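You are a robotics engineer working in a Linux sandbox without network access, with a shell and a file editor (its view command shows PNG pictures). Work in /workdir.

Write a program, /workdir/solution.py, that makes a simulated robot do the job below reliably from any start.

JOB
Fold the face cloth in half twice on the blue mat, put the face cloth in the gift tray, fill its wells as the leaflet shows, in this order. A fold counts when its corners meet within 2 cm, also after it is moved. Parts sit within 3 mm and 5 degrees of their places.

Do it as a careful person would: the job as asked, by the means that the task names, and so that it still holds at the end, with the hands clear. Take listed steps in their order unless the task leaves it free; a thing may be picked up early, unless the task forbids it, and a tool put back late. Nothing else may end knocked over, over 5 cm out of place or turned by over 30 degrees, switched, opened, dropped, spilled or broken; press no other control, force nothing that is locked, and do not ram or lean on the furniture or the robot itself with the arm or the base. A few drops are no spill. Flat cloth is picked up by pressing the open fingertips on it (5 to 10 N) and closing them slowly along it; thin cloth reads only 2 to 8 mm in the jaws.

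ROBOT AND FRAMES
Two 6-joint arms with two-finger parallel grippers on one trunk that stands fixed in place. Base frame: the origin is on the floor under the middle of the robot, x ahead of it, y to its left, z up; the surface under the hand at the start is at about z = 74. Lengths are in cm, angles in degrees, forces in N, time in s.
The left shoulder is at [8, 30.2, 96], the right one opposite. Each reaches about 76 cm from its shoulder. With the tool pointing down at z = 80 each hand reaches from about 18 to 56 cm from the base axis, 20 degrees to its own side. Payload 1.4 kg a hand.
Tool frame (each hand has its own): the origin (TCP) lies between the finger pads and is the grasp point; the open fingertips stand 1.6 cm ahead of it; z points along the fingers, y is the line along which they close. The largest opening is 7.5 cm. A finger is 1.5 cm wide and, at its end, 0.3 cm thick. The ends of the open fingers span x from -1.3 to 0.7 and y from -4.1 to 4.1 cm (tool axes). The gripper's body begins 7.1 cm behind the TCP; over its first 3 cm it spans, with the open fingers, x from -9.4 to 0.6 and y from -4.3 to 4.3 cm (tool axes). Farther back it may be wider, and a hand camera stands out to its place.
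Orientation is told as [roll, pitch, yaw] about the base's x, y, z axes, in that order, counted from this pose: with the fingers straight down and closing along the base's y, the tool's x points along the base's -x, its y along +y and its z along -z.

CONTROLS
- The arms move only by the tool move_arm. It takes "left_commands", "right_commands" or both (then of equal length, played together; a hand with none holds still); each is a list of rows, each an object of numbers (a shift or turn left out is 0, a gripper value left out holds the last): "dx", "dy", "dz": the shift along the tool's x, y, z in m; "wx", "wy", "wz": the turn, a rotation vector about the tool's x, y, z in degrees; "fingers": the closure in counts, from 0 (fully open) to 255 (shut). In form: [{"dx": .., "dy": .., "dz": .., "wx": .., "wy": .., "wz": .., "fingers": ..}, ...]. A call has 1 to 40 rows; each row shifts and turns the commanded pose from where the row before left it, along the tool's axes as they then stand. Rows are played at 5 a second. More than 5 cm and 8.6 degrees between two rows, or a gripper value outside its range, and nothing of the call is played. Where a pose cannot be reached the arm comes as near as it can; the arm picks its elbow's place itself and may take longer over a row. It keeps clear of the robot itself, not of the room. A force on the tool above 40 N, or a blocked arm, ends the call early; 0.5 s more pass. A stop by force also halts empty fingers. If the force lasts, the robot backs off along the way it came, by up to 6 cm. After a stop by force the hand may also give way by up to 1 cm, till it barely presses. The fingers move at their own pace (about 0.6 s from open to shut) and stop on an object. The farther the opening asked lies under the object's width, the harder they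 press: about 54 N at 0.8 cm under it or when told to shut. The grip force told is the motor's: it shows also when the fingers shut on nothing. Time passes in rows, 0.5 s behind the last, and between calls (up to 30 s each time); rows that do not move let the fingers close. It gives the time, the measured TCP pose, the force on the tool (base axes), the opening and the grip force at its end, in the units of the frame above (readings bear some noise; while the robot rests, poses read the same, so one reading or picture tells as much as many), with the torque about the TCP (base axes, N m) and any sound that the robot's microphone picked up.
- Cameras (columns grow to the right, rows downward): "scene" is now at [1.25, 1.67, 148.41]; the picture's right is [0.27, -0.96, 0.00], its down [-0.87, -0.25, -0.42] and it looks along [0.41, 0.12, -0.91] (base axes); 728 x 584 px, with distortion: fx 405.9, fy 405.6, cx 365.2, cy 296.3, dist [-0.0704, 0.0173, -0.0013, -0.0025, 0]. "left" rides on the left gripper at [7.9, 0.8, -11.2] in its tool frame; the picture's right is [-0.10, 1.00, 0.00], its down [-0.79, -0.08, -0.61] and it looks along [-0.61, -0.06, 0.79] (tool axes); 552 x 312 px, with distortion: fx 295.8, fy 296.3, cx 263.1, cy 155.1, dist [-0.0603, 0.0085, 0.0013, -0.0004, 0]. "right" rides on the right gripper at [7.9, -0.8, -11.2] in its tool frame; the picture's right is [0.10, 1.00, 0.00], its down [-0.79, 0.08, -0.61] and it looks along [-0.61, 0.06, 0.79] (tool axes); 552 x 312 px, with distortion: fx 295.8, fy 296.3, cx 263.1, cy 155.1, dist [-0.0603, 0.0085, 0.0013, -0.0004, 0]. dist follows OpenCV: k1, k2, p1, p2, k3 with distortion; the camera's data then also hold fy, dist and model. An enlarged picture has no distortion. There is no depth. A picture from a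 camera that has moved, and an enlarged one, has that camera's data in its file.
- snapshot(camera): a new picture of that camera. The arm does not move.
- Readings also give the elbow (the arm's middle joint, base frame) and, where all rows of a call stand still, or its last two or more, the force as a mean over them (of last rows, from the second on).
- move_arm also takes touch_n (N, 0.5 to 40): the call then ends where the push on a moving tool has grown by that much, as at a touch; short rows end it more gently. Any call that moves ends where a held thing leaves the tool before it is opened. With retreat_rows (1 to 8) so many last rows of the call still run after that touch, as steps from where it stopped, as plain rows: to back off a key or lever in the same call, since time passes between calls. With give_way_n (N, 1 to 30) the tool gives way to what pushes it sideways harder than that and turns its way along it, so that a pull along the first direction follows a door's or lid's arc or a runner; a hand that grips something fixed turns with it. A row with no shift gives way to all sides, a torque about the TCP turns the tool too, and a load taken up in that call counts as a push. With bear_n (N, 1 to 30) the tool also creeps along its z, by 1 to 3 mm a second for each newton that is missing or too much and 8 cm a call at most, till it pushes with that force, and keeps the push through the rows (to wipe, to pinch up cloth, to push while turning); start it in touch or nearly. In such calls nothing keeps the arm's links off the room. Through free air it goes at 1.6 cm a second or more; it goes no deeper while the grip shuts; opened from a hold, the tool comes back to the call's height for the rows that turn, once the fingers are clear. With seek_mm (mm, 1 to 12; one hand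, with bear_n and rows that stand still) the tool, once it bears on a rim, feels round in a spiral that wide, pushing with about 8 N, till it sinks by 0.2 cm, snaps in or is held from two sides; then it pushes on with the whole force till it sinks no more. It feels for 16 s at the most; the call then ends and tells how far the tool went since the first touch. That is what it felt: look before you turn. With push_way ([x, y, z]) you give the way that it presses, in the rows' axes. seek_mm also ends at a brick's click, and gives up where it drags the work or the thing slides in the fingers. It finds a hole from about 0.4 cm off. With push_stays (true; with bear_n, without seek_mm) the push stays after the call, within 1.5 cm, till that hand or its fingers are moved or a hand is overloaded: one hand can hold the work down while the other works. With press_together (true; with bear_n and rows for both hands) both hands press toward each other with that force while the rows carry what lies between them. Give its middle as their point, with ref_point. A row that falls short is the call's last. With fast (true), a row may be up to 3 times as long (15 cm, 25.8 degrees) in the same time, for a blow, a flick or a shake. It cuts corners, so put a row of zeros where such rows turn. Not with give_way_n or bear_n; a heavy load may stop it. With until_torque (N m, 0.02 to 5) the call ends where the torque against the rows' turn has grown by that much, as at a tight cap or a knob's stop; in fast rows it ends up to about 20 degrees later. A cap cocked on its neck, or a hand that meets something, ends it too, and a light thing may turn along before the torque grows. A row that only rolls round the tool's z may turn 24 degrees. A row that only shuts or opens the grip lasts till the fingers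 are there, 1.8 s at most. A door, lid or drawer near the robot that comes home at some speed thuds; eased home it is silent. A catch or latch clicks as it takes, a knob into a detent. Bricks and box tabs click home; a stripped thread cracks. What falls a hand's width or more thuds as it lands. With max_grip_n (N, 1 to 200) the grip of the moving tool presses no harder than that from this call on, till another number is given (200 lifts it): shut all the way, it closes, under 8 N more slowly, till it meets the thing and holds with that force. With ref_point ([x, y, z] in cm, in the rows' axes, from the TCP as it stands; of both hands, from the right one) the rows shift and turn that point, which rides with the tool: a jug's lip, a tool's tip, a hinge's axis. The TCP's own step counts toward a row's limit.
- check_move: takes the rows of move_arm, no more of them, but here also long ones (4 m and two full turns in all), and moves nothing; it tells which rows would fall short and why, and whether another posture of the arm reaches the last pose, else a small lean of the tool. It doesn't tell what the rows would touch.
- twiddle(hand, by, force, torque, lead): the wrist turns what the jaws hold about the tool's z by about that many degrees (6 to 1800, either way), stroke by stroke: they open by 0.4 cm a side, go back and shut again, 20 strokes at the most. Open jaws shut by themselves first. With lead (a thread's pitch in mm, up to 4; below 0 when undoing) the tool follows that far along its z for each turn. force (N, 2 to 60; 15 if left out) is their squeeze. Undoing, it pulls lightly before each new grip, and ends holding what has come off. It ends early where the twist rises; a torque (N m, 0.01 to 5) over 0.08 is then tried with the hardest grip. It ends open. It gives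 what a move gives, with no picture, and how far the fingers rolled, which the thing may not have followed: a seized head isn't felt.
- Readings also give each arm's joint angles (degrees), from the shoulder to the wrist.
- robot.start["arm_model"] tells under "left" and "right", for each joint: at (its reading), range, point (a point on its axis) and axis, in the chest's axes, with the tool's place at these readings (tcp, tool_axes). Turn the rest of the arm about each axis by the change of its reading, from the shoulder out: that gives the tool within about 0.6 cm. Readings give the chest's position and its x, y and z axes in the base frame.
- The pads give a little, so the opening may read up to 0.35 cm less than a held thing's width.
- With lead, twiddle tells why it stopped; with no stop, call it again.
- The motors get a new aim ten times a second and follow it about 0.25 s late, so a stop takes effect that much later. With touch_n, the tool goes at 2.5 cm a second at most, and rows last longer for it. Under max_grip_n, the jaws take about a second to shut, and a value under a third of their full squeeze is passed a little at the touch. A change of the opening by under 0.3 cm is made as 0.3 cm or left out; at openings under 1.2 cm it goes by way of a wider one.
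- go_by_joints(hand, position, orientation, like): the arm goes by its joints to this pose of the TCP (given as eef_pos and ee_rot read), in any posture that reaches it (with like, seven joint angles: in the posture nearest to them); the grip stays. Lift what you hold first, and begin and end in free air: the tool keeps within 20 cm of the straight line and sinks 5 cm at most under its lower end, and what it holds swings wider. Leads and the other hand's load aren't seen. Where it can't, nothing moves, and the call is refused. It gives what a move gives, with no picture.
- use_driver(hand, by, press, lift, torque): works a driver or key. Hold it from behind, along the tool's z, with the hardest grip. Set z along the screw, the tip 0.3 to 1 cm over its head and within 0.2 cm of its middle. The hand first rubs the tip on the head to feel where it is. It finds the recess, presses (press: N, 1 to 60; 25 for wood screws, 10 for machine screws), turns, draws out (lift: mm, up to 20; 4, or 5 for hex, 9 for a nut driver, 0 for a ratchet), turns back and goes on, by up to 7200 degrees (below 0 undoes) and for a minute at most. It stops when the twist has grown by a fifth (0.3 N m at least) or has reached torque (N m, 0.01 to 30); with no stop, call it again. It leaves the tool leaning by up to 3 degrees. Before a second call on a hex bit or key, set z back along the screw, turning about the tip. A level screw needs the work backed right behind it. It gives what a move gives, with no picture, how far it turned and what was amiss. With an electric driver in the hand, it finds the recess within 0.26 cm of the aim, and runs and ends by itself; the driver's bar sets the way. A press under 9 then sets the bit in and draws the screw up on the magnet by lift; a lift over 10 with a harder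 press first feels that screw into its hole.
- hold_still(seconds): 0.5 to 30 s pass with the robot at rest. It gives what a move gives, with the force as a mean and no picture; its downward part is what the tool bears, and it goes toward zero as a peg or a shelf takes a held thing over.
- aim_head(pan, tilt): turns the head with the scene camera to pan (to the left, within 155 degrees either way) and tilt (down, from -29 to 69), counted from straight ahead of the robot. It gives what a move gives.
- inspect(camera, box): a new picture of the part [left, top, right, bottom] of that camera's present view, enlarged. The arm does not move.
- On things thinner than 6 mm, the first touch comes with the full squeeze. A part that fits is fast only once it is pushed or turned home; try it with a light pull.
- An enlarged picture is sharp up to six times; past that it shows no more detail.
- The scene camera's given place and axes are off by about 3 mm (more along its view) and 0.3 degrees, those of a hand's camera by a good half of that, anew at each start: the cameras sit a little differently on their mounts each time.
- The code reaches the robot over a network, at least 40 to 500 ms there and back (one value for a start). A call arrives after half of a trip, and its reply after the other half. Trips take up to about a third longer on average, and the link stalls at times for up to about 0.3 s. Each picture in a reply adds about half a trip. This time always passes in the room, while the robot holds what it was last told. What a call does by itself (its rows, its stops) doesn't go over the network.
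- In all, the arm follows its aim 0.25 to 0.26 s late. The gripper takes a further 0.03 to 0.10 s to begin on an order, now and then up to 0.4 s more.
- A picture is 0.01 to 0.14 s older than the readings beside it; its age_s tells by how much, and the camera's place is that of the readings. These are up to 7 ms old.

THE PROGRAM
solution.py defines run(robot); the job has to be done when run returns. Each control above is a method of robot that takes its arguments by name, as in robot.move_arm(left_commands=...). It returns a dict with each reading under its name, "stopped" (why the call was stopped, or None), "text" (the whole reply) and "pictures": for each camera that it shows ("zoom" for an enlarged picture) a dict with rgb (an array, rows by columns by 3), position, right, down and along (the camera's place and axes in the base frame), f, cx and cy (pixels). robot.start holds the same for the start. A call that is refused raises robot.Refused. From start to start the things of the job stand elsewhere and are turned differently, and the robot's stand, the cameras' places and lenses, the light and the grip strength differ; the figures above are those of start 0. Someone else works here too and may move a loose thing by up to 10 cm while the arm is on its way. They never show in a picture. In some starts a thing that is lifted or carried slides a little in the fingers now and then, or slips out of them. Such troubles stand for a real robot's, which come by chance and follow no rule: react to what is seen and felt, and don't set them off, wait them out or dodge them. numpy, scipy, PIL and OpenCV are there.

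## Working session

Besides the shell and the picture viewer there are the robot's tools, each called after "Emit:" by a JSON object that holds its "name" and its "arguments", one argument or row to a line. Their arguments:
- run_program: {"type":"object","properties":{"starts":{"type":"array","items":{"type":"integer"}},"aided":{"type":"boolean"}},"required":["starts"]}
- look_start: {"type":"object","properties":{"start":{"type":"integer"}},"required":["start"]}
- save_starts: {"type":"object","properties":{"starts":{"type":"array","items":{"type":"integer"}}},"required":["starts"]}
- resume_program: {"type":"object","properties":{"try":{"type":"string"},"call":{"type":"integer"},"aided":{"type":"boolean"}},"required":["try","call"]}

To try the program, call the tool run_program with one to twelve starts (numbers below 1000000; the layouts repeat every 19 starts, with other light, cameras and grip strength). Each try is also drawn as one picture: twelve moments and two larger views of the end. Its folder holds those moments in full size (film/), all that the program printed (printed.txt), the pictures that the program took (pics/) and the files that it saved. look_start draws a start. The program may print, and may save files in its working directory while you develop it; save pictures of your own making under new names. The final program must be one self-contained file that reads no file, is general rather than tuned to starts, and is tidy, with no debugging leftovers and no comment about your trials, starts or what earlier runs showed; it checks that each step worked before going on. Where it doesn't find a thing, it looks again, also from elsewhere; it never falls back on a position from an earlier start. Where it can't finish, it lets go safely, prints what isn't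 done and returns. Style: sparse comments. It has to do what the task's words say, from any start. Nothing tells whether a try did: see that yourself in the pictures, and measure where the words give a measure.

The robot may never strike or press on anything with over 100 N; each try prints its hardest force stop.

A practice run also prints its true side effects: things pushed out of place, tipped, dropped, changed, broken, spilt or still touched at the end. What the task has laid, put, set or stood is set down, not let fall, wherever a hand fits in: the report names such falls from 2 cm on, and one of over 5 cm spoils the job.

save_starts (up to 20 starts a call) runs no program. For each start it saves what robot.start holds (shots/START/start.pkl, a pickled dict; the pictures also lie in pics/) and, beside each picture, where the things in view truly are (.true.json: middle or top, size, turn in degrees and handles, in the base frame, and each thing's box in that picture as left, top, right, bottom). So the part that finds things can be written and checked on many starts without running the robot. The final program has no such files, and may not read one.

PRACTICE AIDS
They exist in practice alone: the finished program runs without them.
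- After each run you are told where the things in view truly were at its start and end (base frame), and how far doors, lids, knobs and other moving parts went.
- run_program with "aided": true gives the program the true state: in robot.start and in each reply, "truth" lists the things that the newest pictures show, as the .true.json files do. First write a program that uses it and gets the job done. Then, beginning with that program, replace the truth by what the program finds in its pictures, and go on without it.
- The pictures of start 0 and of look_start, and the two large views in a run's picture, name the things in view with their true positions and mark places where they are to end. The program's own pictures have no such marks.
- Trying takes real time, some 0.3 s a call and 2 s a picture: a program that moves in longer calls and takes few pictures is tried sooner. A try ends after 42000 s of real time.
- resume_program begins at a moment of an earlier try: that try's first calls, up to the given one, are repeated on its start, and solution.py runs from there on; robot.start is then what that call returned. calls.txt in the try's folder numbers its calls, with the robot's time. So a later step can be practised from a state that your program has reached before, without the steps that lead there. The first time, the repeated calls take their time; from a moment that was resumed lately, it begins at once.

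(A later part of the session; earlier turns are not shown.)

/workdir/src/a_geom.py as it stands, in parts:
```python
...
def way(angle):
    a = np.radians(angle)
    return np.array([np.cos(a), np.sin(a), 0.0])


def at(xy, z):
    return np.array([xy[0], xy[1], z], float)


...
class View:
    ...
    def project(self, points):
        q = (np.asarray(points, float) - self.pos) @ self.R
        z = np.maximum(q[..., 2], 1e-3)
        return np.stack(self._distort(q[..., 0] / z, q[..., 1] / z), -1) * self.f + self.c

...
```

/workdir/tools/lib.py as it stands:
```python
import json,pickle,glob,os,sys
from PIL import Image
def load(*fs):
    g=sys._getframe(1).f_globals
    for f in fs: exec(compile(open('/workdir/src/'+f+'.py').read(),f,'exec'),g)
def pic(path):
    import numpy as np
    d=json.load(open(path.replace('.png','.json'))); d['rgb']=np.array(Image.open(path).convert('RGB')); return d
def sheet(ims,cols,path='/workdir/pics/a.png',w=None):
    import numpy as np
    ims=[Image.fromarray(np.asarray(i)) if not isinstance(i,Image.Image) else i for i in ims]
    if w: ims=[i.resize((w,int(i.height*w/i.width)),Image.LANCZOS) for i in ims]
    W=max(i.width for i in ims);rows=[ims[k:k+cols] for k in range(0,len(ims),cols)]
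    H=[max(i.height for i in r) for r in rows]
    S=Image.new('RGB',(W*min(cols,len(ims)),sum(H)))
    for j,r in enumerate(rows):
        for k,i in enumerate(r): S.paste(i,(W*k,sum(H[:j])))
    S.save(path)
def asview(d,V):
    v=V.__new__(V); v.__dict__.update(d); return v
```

View /workdir/pics/a.png

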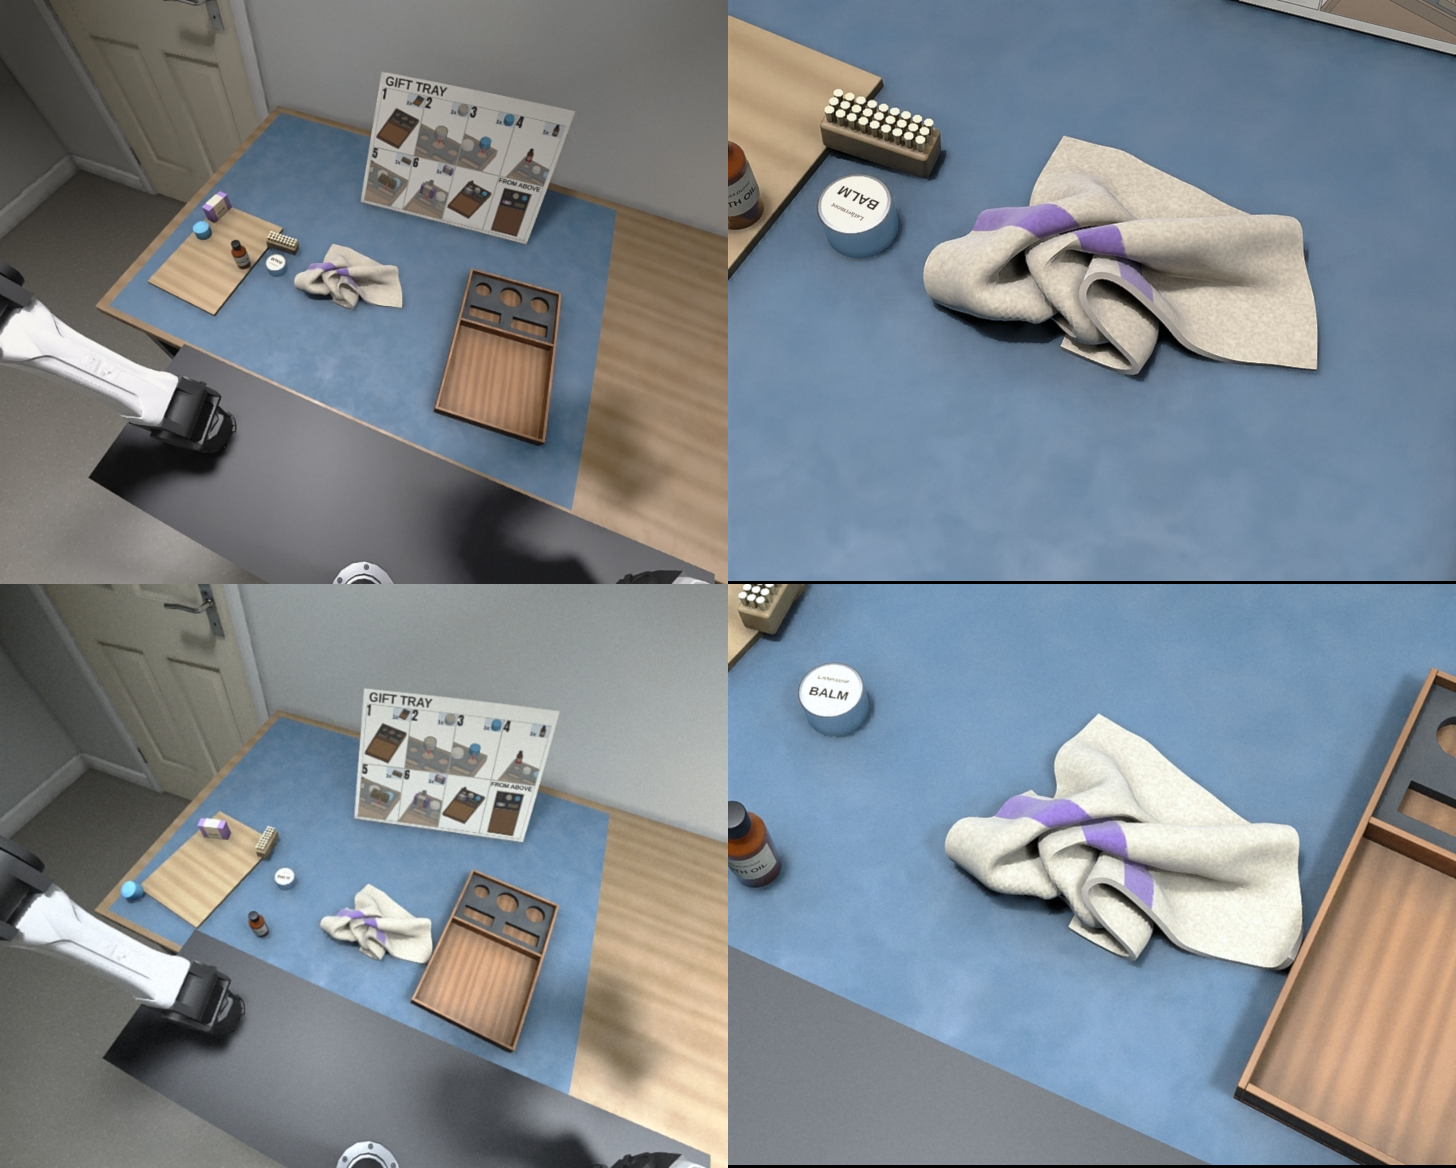

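Emit:
{"name": "run_program", "arguments": {
  "starts": [10,11,12,13,14,15,16,17,18],
  "aided": true
}}

```text
start 10: the program ran to its end; ended at 8 s after 12 calls; force stops 0; side effects: none; picture: runs/012_start10/film.png
truly, at the start (base frame, cm): face cloth middle [41.5, 27.1, 76.3], its own corners [[46.2, 32.0, 74.3], [37.2, 29.1, 74.3], [36.1, 14.2, 74.3], [51.7, 30.0, 74.4]], 31% lying open; blue mat top [62.2, 27.0, 74.0], turned 90.0 degrees; gift tray top [40.9, -1.0, 74.5], turned 73.0 degrees; gift tray middle [47.1, -3.0, 75.4], turned -107.0 degrees; bath oil bottle middle [43.0, 58.2, 78.7], turned -131.0 degrees; balm tin middle [35.7, 51.4, 76.3], turned -60.0 degrees; bath fizzer middle [42.0, 64.5, 76.5], turned 114.0 degrees; lilac soap middle [49.3, 65.7, 77.2], turned 178.0 degrees; nail brush middle [44.5, 48.3, 76.4], turned 105.0 degrees; goods board middle [43.5, 59.6, 74.4], turned -91.0 degrees
truly, at the end (base frame, cm): face cloth middle [41.5, 27.1, 76.3], its own corners [[46.2, 32.0, 74.3], [37.2, 29.1, 74.3], [36.1, 14.2, 74.3], [51.7, 30.0, 74.4]], 31% lying open; blue mat top [62.2, 27.0, 74.0], turned 90.0 degrees; gift tray top [40.9, -1.0, 74.5], turned 73.0 degrees; gift tray middle [47.1, -3.0, 75.4], turned -107.0 degrees; bath oil bottle middle [43.0, 58.2, 78.7], turned -131.0 degrees; balm tin middle [35.7, 51.4, 76.3], turned -60.0 degrees; bath fizzer middle [42.0, 64.5, 76.5], turned 114.0 degrees; lilac soap middle [49.3, 65.7, 77.2], turned 178.0 degrees; nail brush middle [44.5, 48.3, 76.4], turned 105.0 degrees; teal t-shirt middle [47.2, -74.0, 76.2], its own corners (two of the hem, then the upper outer ends) [[42.1, -76.3, 74.3], [47.6, -73.4, 74.2], [50.4, -80.2, 74.1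], [42.8, -62.5, 74.1]], the middle of its top edge [51.7, -70.5, 74.2], 22% lying open
park t=4  
      C [[46.2,32.0,74.3],[37.2,29.1,74.3],[36.1,14.2,74.3],[51.7,30.0,74.4]] open 0.31 top 80.1 
real 32 1798508450.8165557

start 11: the program ran to its end; ended at 7 s after 11 calls; force stops 0; side effects: none; picture: runs/012_start11/film.png
truly, at the start (base frame, cm): face cloth middle [38.2, 19.2, 76.2], its own corners [[37.5, 26.8, 74.3], [33.0, 17.9, 74.3], [42.8, 5.7, 74.3], [44.3, 28.2, 74.5]], 33% lying open; blue mat top [52.2, 17.0, 74.0], turned 90.0 degrees; gift tray top [26.0, -17.0, 74.5], turned 88.0 degrees; gift tray middle [32.5, -17.3, 75.4], turned -92.0 degrees; bath oil bottle middle [44.3, 44.1, 78.7], turned -103.0 degrees; balm tin middle [29.5, 42.0, 76.3], turned 19.0 degrees; bath fizzer middle [22.0, 57.6, 76.5], turned 40.0 degrees; lilac soap middle [44.4, 57.4, 77.2], turned 151.0 degrees; nail brush middle [44.8, 32.7, 75.7], turned 145.0 degrees; goods board middle [32.6, 49.1, 74.4], turned -88.0 degrees
truly, at the end (base frame, cm): face cloth middle [38.2, 19.2, 76.2], its own corners [[37.5, 26.8, 74.3], [33.0, 17.9, 74.3], [42.8, 5.7, 74.3], [44.3, 28.2, 74.5]], 33% lying open; blue mat top [52.2, 17.0, 74.0], turned 90.0 degrees; gift tray top [26.0, -17.0, 74.5], turned 88.0 degrees; gift tray middle [32.5, -17.3, 75.4], turned -92.0 degrees; bath oil bottle middle [44.3, 44.1, 78.7], turned -103.0 degrees; balm tin middle [29.5, 42.0, 76.3], turned 19.0 degrees; bath fizzer middle [22.0, 57.6, 76.5], turned 40.0 degrees; lilac soap middle [44.4, 57.4, 77.2], turned 151.0 degrees; nail brush middle [44.8, 32.7, 75.7], turned 145.0 degrees; goods board middle [32.6, 49.1, 74.4], turned -88.0 degrees
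park t=4  
      C [[37.5,26.8,74.3],[33.0,17.9,74.3],[42.8,5.7,74.3],[44.3,28.2,74.5]] open 0.33 top 79.8 
real 27 1798508445.6237023

start 12: the program ran to its end; ended at 9 s after 12 calls; force stops 0; side effects: none; picture: runs/012_start12/film.png
truly, at the start (base frame, cm): face cloth middle [40.4, 30.4, 76.3], its own corners [[40.1, 38.1, 74.3], [35.7, 29.2, 74.3], [44.3, 16.9, 74.3], [46.4, 39.0, 74.5]], 31% lying open; blue mat top [62.2, 32.0, 74.0], turned 90.0 degrees; gift tray top [36.2, 0.3, 74.5], turned 95.0 degrees; gift tray middle [42.7, 0.9, 75.4], turned -85.0 degrees; bath oil bottle middle [53.3, 61.0, 78.7], turned 32.0 degrees; balm tin middle [53.8, 47.2, 75.4], turned -156.0 degrees; bath fizzer middle [31.8, 69.5, 76.1], turned -31.0 degrees; lilac soap middle [45.6, 70.9, 77.2], turned 24.0 degrees; nail brush middle [40.8, 48.1, 75.7], turned -12.0 degrees; goods board middle [46.9, 66.5, 74.4], turned -83.0 degrees
truly, at the end (base frame, cm): face cloth middle [40.4, 30.4, 76.3], its own corners [[40.1, 38.1, 74.3], [35.7, 29.2, 74.3], [44.3, 16.9, 74.3], [46.4, 39.0, 74.5]], 31% lying open; blue mat top [62.2, 32.0, 74.0], turned 90.0 degrees; gift tray top [36.2, 0.3, 74.5], turned 95.0 degrees; gift tray middle [42.7, 0.9, 75.4], turned -85.0 degrees; bath oil bottle middle [53.3, 61.0, 78.7], turned 32.0 degrees; balm tin middle [53.8, 47.2, 75.4], turned -156.0 degrees; bath fizzer middle [31.8, 69.5, 76.1], turned -31.0 degrees; lilac soap middle [45.6, 70.9, 77.2], turned 24.0 degrees; nail brush middle [40.8, 48.1, 75.7], turned -12.0 degrees; teal t-shirt middle [47.2, -69.0, 76.2], its own corners (two of the hem, then the upper outer ends) [[42.2, -71.3, 74.3], [47.6, -68.4, 74.2], [50.5, -75.2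, 74.1], [42.8, -57.5, 74.1]], the middle of its top edge [51.7, -65.5, 74.2], 22% lying open
park t=4  
      C [[40.1,38.1,74.3],[35.7,29.2,74.3],[44.3,16.9,74.3],[46.4,39.0,74.5]] open 0.31 top 79.9 
real 30 1798508488.3923438

start 13: the program ran to its end; ended at 6 s after 11 calls; force stops 0; side effects: none; picture: runs/012_start13/film.png
truly, at the start (base frame, cm): face cloth middle [38.1, 2.6, 76.1], its own corners [[40.6, 9.6, 74.6], [32.6, 3.9, 74.3], [35.4, -9.6, 77.2], [47.4, 8.6, 74.4]], 33% lying open; blue mat top [52.2, 12.0, 74.0], turned 90.0 degrees; gift tray top [28.7, -19.6, 74.5], turned 88.0 degrees; gift tray middle [35.2, -19.8, 75.4], turned -92.0 degrees; bath oil bottle middle [29.7, 30.3, 75.6], turned -3.0 degrees; balm tin middle [32.9, 27.0, 75.4], turned -143.0 degrees; bath fizzer middle [44.7, 52.5, 76.5], turned 172.0 degrees; nail brush middle [42.6, 45.2, 76.6], turned 162.0 degrees; goods board middle [33.0, 45.3, 74.4], turned -94.0 degrees
truly, at the end (base frame, cm): face cloth middle [38.1, 2.6, 76.1], its own corners [[40.6, 9.6, 74.6], [32.6, 3.9, 74.3], [35.4, -9.6, 77.2], [47.4, 8.6, 74.4]], 33% lying open; blue mat top [52.2, 12.0, 74.0], turned 90.0 degrees; gift tray top [28.7, -19.6, 74.5], turned 88.0 degrees; gift tray middle [35.2, -19.8, 75.4], turned -92.0 degrees; bath oil bottle middle [29.7, 30.3, 75.6], turned -3.0 degrees; balm tin middle [32.9, 27.0, 75.4], turned -143.0 degrees; bath fizzer middle [44.7, 52.5, 76.5], turned 172.0 degrees; lilac soap middle [15.5, 55.6, 75.2], turned -86.0 degrees; nail brush middle [42.6, 45.2, 76.6], turned 162.0 degrees; goods board middle [33.0, 45.3, 74.4], turned -94.0 degrees
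park t=4  
      C [[40.6,9.6,74.6],[32.6,3.9,74.3],[35.4,-9.6,77.2],[47.4,8.6,74.4]] open 0.33 top 79.8 
real 25 1798508442.2736204

start 14: the program ran to its end; ended at 9 s after 11 calls; force stops 0; side effects: none; picture: runs/012_start14/film.png
truly, at the start (base frame, cm): face cloth middle [40.7, 14.9, 76.1], its own corners [[43.8, 22.1, 74.5], [35.3, 16.6, 74.3], [37.4, 1.2, 74.3], [50.3, 19.6, 74.4]], 34% lying open; blue mat top [52.2, 17.0, 74.0], turned 90.0 degrees; gift tray top [29.1, -18.8, 74.5], turned 90.0 degrees; gift tray middle [35.6, -18.7, 75.4], turned -90.0 degrees; bath oil bottle middle [36.1, 50.4, 78.7], turned -37.0 degrees; balm tin middle [38.4, 34.9, 75.9], turned 85.0 degrees; bath fizzer middle [31.2, 57.5, 76.5], turned -31.0 degrees; lilac soap middle [43.5, 58.6, 75.2], turned -30.0 degrees; nail brush middle [25.9, 37.6, 76.3], turned 70.0 degrees; goods board middle [34.7, 47.5, 74.4], turned -106.0 degrees; gift set leaflet middle [68.7, 15.8, 87.3], turned -106.0 degrees
truly, at the end (base frame, cm): face cloth middle [40.7, 14.9, 76.1], its own corners [[43.8, 22.1, 74.5], [35.3, 16.6, 74.3], [37.4, 1.2, 74.3], [50.3, 19.6, 74.4]], 34% lying open; blue mat top [52.2, 17.0, 74.0], turned 90.0 degrees; gift tray top [29.1, -18.8, 74.5], turned 90.0 degrees; gift tray middle [35.6, -18.7, 75.4], turned -90.0 degrees; bath oil bottle middle [36.1, 50.4, 78.7], turned -37.0 degrees; balm tin middle [38.4, 34.9, 75.9], turned 85.0 degrees; bath fizzer middle [31.2, 57.5, 76.5], turned -31.0 degrees; lilac soap middle [43.5, 58.6, 75.2], turned -30.0 degrees; nail brush middle [25.9, 37.6, 76.3], turned 70.0 degrees
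park t=4  
      C [[43.8,22.1,74.5],[35.3,16.6,74.3],[37.4,1.2,74.3],[50.3,19.6,74.4]] open 0.34 top 79.9 
real 33 1798508448.5723705

start 15: the program ran to its end; ended at 6 s after 11 calls; force stops 0; side effects: none; picture: runs/012_start15/film.png
truly, at the start (base frame, cm): face cloth middle [32.1, 27.2, 76.2], its own corners [[36.8, 32.5, 74.6], [27.0, 29.7, 74.3], [26.6, 14.2, 74.3], [42.4, 30.4, 74.4]], 33% lying open; blue mat top [52.2, 27.0, 74.0], turned 90.0 degrees; gift tray top [30.3, -6.2, 74.5], turned 88.0 degrees; gift tray middle [36.8, -6.4, 75.4], turned -92.0 degrees; bath oil bottle middle [43.2, 43.4, 77.8], turned 32.0 degrees; balm tin middle [24.0, 53.2, 76.3], turned -88.0 degrees; bath fizzer middle [26.1, 66.4, 76.5], turned 53.0 degrees; lilac soap middle [45.5, 62.4, 77.2], turned 78.0 degrees; nail brush middle [38.9, 51.6, 76.6], turned -37.0 degrees; goods board middle [32.9, 58.5, 74.4], turned -88.0 degrees
truly, at the end (base frame, cm): face cloth middle [32.1, 27.2, 76.2], its own corners [[36.8, 32.5, 74.6], [27.0, 29.7, 74.3], [26.6, 14.2, 74.3], [42.4, 30.4, 74.4]], 33% lying open; blue mat top [52.2, 27.0, 74.0], turned 90.0 degrees; gift tray top [30.3, -6.2, 74.5], turned 88.0 degrees; gift tray middle [36.8, -6.4, 75.4], turned -92.0 degrees; bath oil bottle middle [43.2, 43.4, 77.8], turned 32.0 degrees; balm tin middle [24.0, 53.2, 76.3], turned -88.0 degrees; bath fizzer middle [26.1, 66.4, 76.5], turned 53.0 degrees; lilac soap middle [45.5, 62.4, 77.2], turned 78.0 degrees; nail brush middle [38.9, 51.6, 76.6], turned -37.0 degrees; teal t-shirt middle [37.2, -74.0, 76.2], its own corners (two of the hem, then the upper outer ends) [[32.2, -76.3, 74.3], [37.6, -73.4, 74.2], [40.5, -80.2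, 74.1], [32.8, -62.5, 74.1]], the middle of its top edge [41.7, -70.5, 74.2], 22% lying open; goods board middle [32.9, 58.5, 74.4], turned -88.0 degrees
park t=4  
      C [[36.8,32.5,74.6],[27.0,29.7,74.3],[26.6,14.2,74.3],[42.4,30.4,74.4]] open 0.33 top 80.0 
real 24 1798508482.523515

start 16: the program ran to its end; ended at 7 s after 11 calls; force stops 0; side effects: none; picture: runs/012_start16/film.png
truly, at the start (base frame, cm): face cloth middle [34.6, 18.7, 76.3], its own corners [[35.7, 26.1, 74.6], [29.8, 18.2, 74.3], [36.5, 4.6, 74.3], [41.8, 26.3, 74.4]], 31% lying open; blue mat top [52.2, 17.0, 74.0], turned 90.0 degrees; gift tray top [26.8, -15.3, 74.5], turned 94.0 degrees; gift tray middle [33.3, -14.8, 75.4], turned -86.0 degrees; bath oil bottle middle [36.0, 32.6, 77.8], turned -102.0 degrees; balm tin middle [28.2, 32.9, 75.4], turned -1.0 degrees; bath fizzer middle [18.6, 51.9, 76.5], turned 138.0 degrees; lilac soap middle [26.0, 55.2, 77.2], turned 159.0 degrees; nail brush middle [43.2, 37.1, 76.3], turned -54.0 degrees; goods board middle [31.5, 48.8, 74.4], turned -90.0 degrees
truly, at the end (base frame, cm): face cloth middle [34.6, 18.7, 76.3], its own corners [[35.7, 26.1, 74.6], [29.8, 18.2, 74.3], [36.5, 4.6, 74.3], [41.8, 26.3, 74.4]], 31% lying open; blue mat top [52.2, 17.0, 74.0], turned 90.0 degrees; gift tray top [26.8, -15.3, 74.5], turned 94.0 degrees; gift tray middle [33.3, -14.8, 75.4], turned -86.0 degrees; bath oil bottle middle [36.0, 32.6, 77.8], turned -102.0 degrees; balm tin middle [28.2, 32.9, 75.4], turned -1.0 degrees; bath fizzer middle [18.6, 51.9, 76.5], turned 138.0 degrees; lilac soap middle [26.0, 55.2, 77.2], turned 159.0 degrees; nail brush middle [43.2, 37.1, 76.3], turned -54.0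 degrees; goods board middle [31.5, 48.8, 74.4], turned -90.0 degrees
park t=4  
      C [[35.7,26.1,74.6],[29.8,18.2,74.3],[36.5,4.6,74.3],[41.8,26.3,74.4]] open 0.31 top 80.0 
real 28 1798508447.7358747

start 17: the program ran to its end; ended at 9 s after 11 calls; force stops 0; side effects: none; picture: runs/012_start17/film.png
truly, at the start (base frame, cm): face cloth middle [36.9, 30.5, 76.2], its own corners [[37.7, 38.3, 74.3], [31.8, 30.2, 74.3], [37.8, 16.3, 74.3], [45.7, 37.4, 74.4]], 33% lying open; blue mat top [52.2, 27.0, 74.0], turned 90.0 degrees; gift tray top [26.8, -3.8, 74.5], turned 77.0 degrees; gift tray middle [33.2, -5.3, 75.4], turned -103.0 degrees; bath oil bottle middle [28.2, 43.5, 77.8], turned -31.0 degrees; balm tin middle [37.8, 44.8, 75.4], turned -28.0 degrees; bath fizzer middle [25.2, 70.7, 76.1], turned -118.0 degrees; lilac soap middle [35.9, 64.0, 77.2], turned -123.0 degrees; nail brush middle [33.9, 54.8, 76.6], turned 46.0 degrees; goods board middle [33.0, 60.0, 74.4], turned -90.0 degrees
truly, at the end (base frame, cm): face cloth middle [36.9, 30.5, 76.2], its own corners [[37.7, 38.3, 74.3], [31.8, 30.2, 74.3], [37.8, 16.3, 74.3], [45.7, 37.4, 74.4]], 33% lying open; blue mat top [52.2, 27.0, 74.0], turned 90.0 degrees; gift tray top [26.8, -3.8, 74.5], turned 77.0 degrees; gift tray middle [33.2, -5.3, 75.4], turned -103.0 degrees; bath oil bottle middle [28.2, 43.5, 77.8], turned -31.0 degrees; balm tin middle [37.8, 44.8, 75.4], turned -28.0 degrees; bath fizzer middle [25.2, 70.7, 76.1], turned -118.0 degrees; lilac soap middle [35.9, 64.0, 77.2], turned -123.0 degrees; nail brush middle [33.9, 54.8, 76.6], turned 46.0 degrees; teal t-shirt middle [37.2, -74.0, 76.2], its own corners (two of the hem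, then the upper outer ends) [[32.1, -76.3, 74.3], [37.6, -73.4, 74.2], [40.4, -80.2, 74.1], [32.8, -62.5, 74.1]], the middle of its top edge [41.7, -70.5, 74.2], 22% lying open; goods board middle [33.0, 60.0, 74.4], turned -90.0 degrees
park t=4  
      C [[37.7,38.3,74.3],[31.8,30.2,74.3],[37.8,16.3,74.3],[45.7,37.4,74.4]] open 0.33 top 79.9 
real 32 1798508446.9528325

start 18: the program ran to its end; ended at 10 s after 11 calls; force stops 0; side effects: none; picture: runs/012_start18/film.png
truly, at the start (base frame, cm): face cloth middle [42.5, 12.4, 76.4], its own corners [[42.9, 20.1, 74.4], [38.2, 11.6, 74.3], [45.6, -1.2, 74.3], [49.3, 20.3, 74.4]], 31% lying open; blue mat top [52.2, 17.0, 74.0], turned 90.0 degrees; gift tray top [29.3, -10.7, 74.5], turned 77.0 degrees; gift tray middle [35.6, -12.1, 75.4], turned -103.0 degrees; bath oil bottle middle [40.2, 32.9, 77.8], turned -117.0 degrees; balm tin middle [43.2, 39.1, 75.9], turned 92.0 degrees; bath fizzer middle [18.3, 55.4, 76.1], turned 65.0 degrees; lilac soap middle [47.5, 58.2, 77.0], turned -136.0 degrees; nail brush middle [36.6, 49.2, 76.6], turned 7.0 degrees; goods board middle [33.0, 50.0, 74.4], turned -90.0 degrees
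truly, at the end (base frame, cm): face cloth middle [42.5, 12.4, 76.4], its own corners [[42.9, 20.1, 74.4], [38.2, 11.6, 74.3], [45.6, -1.2, 74.3], [49.3, 20.3, 74.4]], 31% lying open; blue mat top [52.2, 17.0, 74.0], turned 90.0 degrees; gift tray top [29.3, -10.7, 74.5], turned 77.0 degrees; gift tray middle [35.6, -12.1, 75.4], turned -103.0 degrees; bath oil bottle middle [40.2, 32.9, 77.8], turned -117.0 degrees; balm tin middle [43.2, 39.1, 75.9], turned 92.0 degrees; bath fizzer middle [18.3, 55.4, 76.1], turned 65.0 degrees; lilac soap middle [47.5, 58.2, 77.0], turned -136.0 degrees; nail brush middle [36.6, 49.2, 76.6], turned 7.0 degrees; goods board middle [33.0, 50.0, 74.4], turned -90.0 degrees
park t=4  
      C [[42.9,20.1,74.4],[38.2,11.6,74.3],[45.6,-1.2,74.3],[49.3,20.3,74.4]] open 0.31 top 80.2 
real 29 1798508488.3301332
```

```bash
cd /workdir && for n in 10 11 12 13 14 15 16 17 18; do cp runs/012_start$n/survey.pkl data/survey$n.pkl; done; df -h . | tail -1; cat > /tmp/v.py <<'E'
import sys; sys.path.insert(0,'tools')
from lib import *
load('a_geom')
ims=[]
for n in (13,14,10,12):
    d=pickle.load(open(f'data/survey{n}.pkl','rb'))
    ims+= [d['scene']['rgb'] if n in(13,12) else d['goods']['rgb']]
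sheet(ims,2)
d=pickle.load(open(f'data/survey13.pkl','rb'))
for t in d['truth']: print(t)
E
python3 /tmp/v.py
```

```text
/dev/vda        252G  2.1G   80G   3% /
{'name': 'face cloth', 'centre': [38.1, 2.6, 76.1], 'corners': [[35.2, -9.4, 75.9], [44.0, -7.9, 75.8], [47.4, 8.6, 74.4], [34.3, 12.4, 75.5]], 'top_z': 79.8, 'own_corners': [[40.6, 9.6, 74.6], [32.6, 3.9, 74.3], [35.4, -9.6, 77.2], [47.4, 8.6, 74.4]], 'lies_open': 0.33}
{'name': 'blue mat', 'top': [52.2, 12.0, 74.0], 'size': [100.0, 75.5], 'yaw': 90.0}
{'name': 'gift tray', 'top': [28.7, -19.6, 74.5], 'size': [18.8, 18.8], 'yaw': 88.0}
{'name': 'gift tray', 'centre': [35.2, -19.8, 75.4], 'size': [20.0, 33.0, 2.8], 'yaw': -92.0, 'tilt': 0, 'foot_top_z': [74.0, 76.8]}
{'name': 'bath oil bottle', 'centre': [29.7, 30.3, 75.6], 'size': [3.2, 3.2, 7.6], 'yaw': -3.0, 'tilt': 90, 'foot_top_z': [73.3, 77.8]}
{'name': 'balm tin', 'centre': [32.9, 27.0, 75.4], 'size': [4.6, 4.6, 2.8], 'yaw': -143.0, 'tilt': 0, 'foot_top_z': [74.0, 76.8]}
{'name': 'bath fizzer', 'centre': [44.7, 52.5, 76.5], 'size': [3.8, 3.8, 3.2], 'yaw': 172.0, 'tilt': 0, 'foot_top_z': [74.9, 78.1]}
{'name': 'lilac soap', 'centre': [15.5, 55.6, 75.2], 'size': [6.4, 2.4, 4.6], 'yaw': -86.0, 'tilt': 90, 'foot_top_z': [74.0, 76.4]}
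{'name': 'nail brush', 'centre': [42.6, 45.2, 76.6], 'size': [7.2, 2.6, 3.5], 'yaw': 162.0, 'tilt': 0, 'foot_top_z': [74.9, 78.4]}
{'name': 'goods board', 'centre': [33.0, 45.3, 74.4], 'size': [19.0, 27.0, 0.9], 'yaw': -94.0, 'tilt': 0, 'foot_top_z': [74.0, 74.9]}
```

View /workdir/pics/a.png

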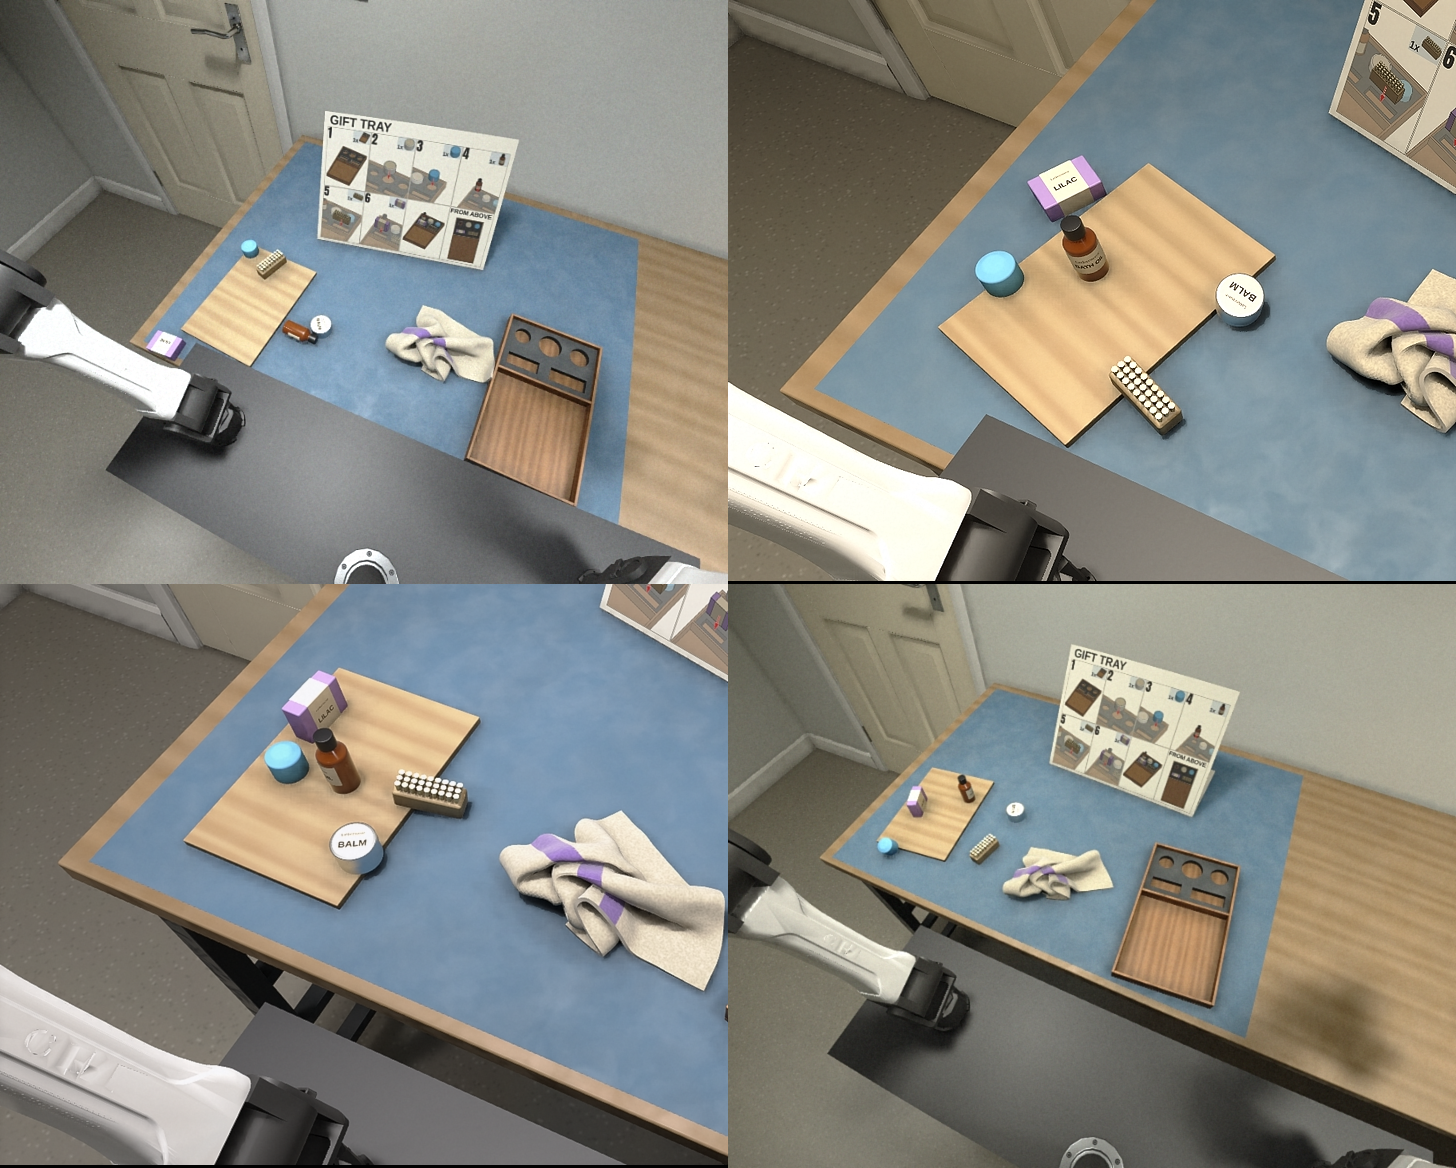

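```bash
cd /workdir
cat > /tmp/c.py <<'E'
import sys; sys.path.insert(0,'tools')
from lib import *
load('a_geom'); np.set_printoptions(precision=2,suppress=True,linewidth=200)
def T(d,n,k='centre'): return [t for t in d['truth'] if t['name']==n and k in t][0]
def col(v,P):
    px=v.project(P).round().astype(int); px=px[(px[:,0]>=0)&(px[:,1]>=0)&(px[:,0]<v.w)&(px[:,1]<v.h)]
    return np.median(v.rgb[px[:,1],px[:,0]],0).astype(int)
g=np.random.default_rng(0)
def disc(c,r): 
    q=g.uniform(-r,r,(200,3));q[:,2]=0;return c+q
for n in range(19):
    d=pickle.load(open(f'data/survey{n}.pkl','rb')); v=asview(d['scene'],View)
    t=T(d,'gift tray');c=np.array(t['centre']);u=way(t['yaw']+90)
    bd=np.array(T(d,'goods board')['centre']);cl=T(d,'face cloth')
    mat=col(v,disc(at(c+[0,16,0],74)+[14,0,0],3))
    o=[col(v,disc(at(c-u*6.5,74.5),5)),col(v,disc(at(c+u*9.4,75.6),.5)),col(v,disc(at(bd,74.9),7)),col(v,disc(at(np.array(cl['own_corners'][2])*.7+.3*np.array(cl['centre']),76),1.5)),col(v,disc(np.array(T(d,'bath fizzer')['centre'])+[0,0,1.5],.7)),col(v,disc(np.array(T(d,'balm tin')['centre'])+[0,0,1.4],1.3))]
    print(n,mat,*[str(np.log(x/mat)) for x in o],v.pos.round(1),v.f.round(0)[0])
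E
python3 /tmp/c.py
```

```text
Traceback (most recent call last):
  File "/tmp/c.py", line 14, in <module>
    bd=np.array(T(d,'goods board')['centre']);cl=T(d,'face cloth')
                ~^^^^^^^^^^^^^^^^^
  File "/tmp/c.py", line 4, in T
    def T(d,n,k='centre'): return [t for t in d['truth'] if t['name']==n and k in t][0]
                                  ~~~~~~~~~~~~~~~~~~~~~~~~~~~~~~~~~~~~~~~~~~~~~~~~~~^^^
IndexError: list index out of range
```

```bash
cd /workdir && cat > /tmp/fix.py <<'E'
import pickle,glob,json
# complete the truth lists from saved starts
for n in range(19):
    d=pickle.load(open(f'data/survey{n}.pkl','rb'))
    have={(t['name'],'centre' in t) for t in d['truth']}
    for f in glob.glob(f'shots/{n}/pics/*.true.json'):
        j=json.load(open(f)); j=j if isinstance(j,list) else j.get('things',j)
        for t in j:
            if (t['name'],'centre' in t) not in have: d['truth'].append(t);have.add((t['name'],'centre' in t))
    miss=[k for k in ('goods board','gift tray','balm tin','bath fizzer','bath oil bottle','lilac soap','nail brush','gift set leaflet') if (k,True) not in have]
    print(n,miss,end='; ')
    pickle.dump(d,open(f'data/survey{n}.pkl','wb'))
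E
python3 /tmp/fix.py; python3 /tmp/c.py
```

```text
0 ['gift set leaflet']; 1 ['gift set leaflet']; 2 ['gift set leaflet']; 3 ['gift set leaflet']; 4 []; 5 ['gift set leaflet']; 6 []; 7 ['gift set leaflet']; 8 ['gift set leaflet']; 9 ['gift set leaflet']; 10 ['gift set leaflet']; 11 ['gift set leaflet']; 12 ['gift set leaflet']; 13 ['gift set leaflet']; 14 []; 15 ['gift set leaflet']; 16 ['gift set leaflet']; 17 ['gift set leaflet']; 18 ['gift set leaflet']; 0 [ 98 121 143] [ 0.58  0.11 -0.32] [-0.17 -0.35 -0.49] [ 0.66  0.3  -0.1 ] [0.81 0.55 0.28] [0.33 0.54 0.52] [0.89 0.66 0.45] [  1.7   2.8 149.2] 406.0
1 [121 141 150] [ 0.38 -0.08 -0.54] [-0.17 -0.32 -0.47] [ 0.65  0.31 -0.07] [0.75 0.53 0.27] [0.35 0.57 0.53] [0.75 0.57 0.43] [  1.7   2.8 149.2] 303.0
2 [109 129 143] [ 0.49  0.04 -0.35] [-0.2  -0.37 -0.51] [ 0.62  0.27 -0.12] [0.7  0.47 0.22] [0.43 0.56 0.47] [0.72 0.55 0.42] [  1.7   2.8 149.2] 410.0
3 [ 99 120 135] [ 0.34 -0.15 -0.69] [-0.13 -0.3  -0.44] [ 0.68  0.33 -0.05] [0.8  0.54 0.27] [0.32 0.55 0.6 ] [0.86 0.65 0.45] [  1.7   2.8 149.2] 361.0
4 [109 132 151] [ 0.38 -0.09 -0.54] [-0.25 -0.42 -0.55] [ 0.7   0.34 -0.05] [0.73 0.48 0.21] [0.41 0.62 0.52] [0.84 0.66 0.49] [  1.7   2.8 149.2] 401.0
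5 [119 151 182] [ 0.58  0.1  -0.31] [-0.14 -0.33 -0.47] [ 0.58  0.22 -0.19] [0.73 0.49 0.25] [0.24 0.4  0.32] [0.71 0.49 0.29] [  1.7   2.8 149.2] 389.0
6 [110 131 149] [ 0.34 -0.12 -0.6 ] [-0.27 -0.44 -0.6 ] [ 0.62  0.27 -0.14] [0.74 0.51 0.23] [0.3  0.54 0.52] [0.8  0.62 0.44] [  1.7   2.8 149.2] 336.0
7 [146 160 173] [ 0.36 -0.09 -0.52] [-0.17 -0.34 -0.48] [ 0.55  0.3  -0.1 ] [0.56 0.44 0.25] [0.27 0.43 0.34] [0.56 0.44 0.31] [  1.7   2.8 149.2] 396.0
8 [168 207 233] [ 0.37 -0.09 -0.49] [-0.18 -0.36 -0.5 ] [0.42 0.21 0.03] [0.42 0.21 0.09] [0.39 0.21 0.09] [0.42 0.21 0.09] [  1.7   2.8 149.2] 309.0
9 [112 138 158] [ 0.46  0.   -0.41] [-0.21 -0.39 -0.52] [ 0.68  0.33 -0.07] [0.72 0.47 0.22] [0.36 0.54 0.43] [0.79 0.55 0.39] [  1.7   2.8 149.2] 341.0
10 [119 144 167] [ 0.46 -0.02 -0.45] [-0.18 -0.37 -0.53] [ 0.52  0.17 -0.23] [0.67 0.42 0.16] [0.31 0.49 0.4 ] [0.71 0.5  0.33] [  1.7   2.8 149.2] 333.0
11 [125 151 165] [ 0.38 -0.09 -0.53] [-0.25 -0.43 -0.57] [ 0.66  0.35 -0.06] [0.68 0.49 0.25] [0.38 0.52 0.44] [0.68 0.51 0.39] [  1.7   2.8 149.2] 303.0
12 [118 144 157] [ 0.48  0.01 -0.41] [-0.19 -0.35 -0.5 ] [ 0.64  0.27 -0.13] [0.73 0.49 0.22] [0.3  0.52 0.49] [0.77 0.57 0.45] [  1.7   2.8 149.2] 389.0
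13 [121 149 172] [ 0.39 -0.06 -0.48] [-0.24 -0.41 -0.53] [ 0.68  0.34 -0.07] [0.7  0.46 0.2 ] [0.33 0.52 0.39] [0.74 0.53 0.37] [  1.7   2.8 149.2] 381.0
14 [111 129 137] [ 0.38 -0.06 -0.48] [-0.18 -0.36 -0.51] [ 0.71  0.37 -0.01] [0.78 0.54 0.27] [0.38 0.62 0.62] [0.83 0.68 0.54] [  1.7   2.8 149.2] 372.0
15 [147 175 194] [ 0.55  0.11 -0.31] [-0.16 -0.34 -0.48] [ 0.55  0.36 -0.03] [0.55 0.38 0.27] [0.45 0.38 0.27] [0.55 0.38 0.26] [  1.7   2.8 149.2] 364.0
16 [120 147 177] [ 0.3  -0.15 -0.58] [-0.2  -0.36 -0.49] [ 0.64  0.31 -0.1 ] [0.71 0.47 0.23] [0.32 0.49 0.34] [0.72 0.51 0.33] [  1.7   2.8 149.2] 402.0
17 [118 144 164] [ 0.47  0.01 -0.39] [-0.16 -0.36 -0.49] [ 0.61  0.26 -0.12] [0.71 0.48 0.23] [0.35 0.53 0.44] [0.73 0.54 0.38] [  1.7   2.8 149.2] 394.0
18 [179 188 183] [-0.08 -0.31 -0.47] [-0.63 -0.58 -0.48] [ 0.19  0.06 -0.1 ] [0.26 0.22 0.22] [-0.08  0.27  0.33] [0.28 0.25 0.28] [  1.7   2.8 149.2] 378.0
```

```bash
cd /workdir && cat > /tmp/v.py <<'E'
import sys; sys.path.insert(0,'tools')
from lib import *
load('a_geom')
ims=[]
for n in (8,15,18,7):
    d=pickle.load(open(f'data/survey{n}.pkl','rb'))
    ims+= [d['scene']['rgb'],d['goods']['rgb'],d['gift tray']['rgb']]
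sheet(ims,3,w=480)
E
python3 /tmp/v.py
```

```text
(no output)
```

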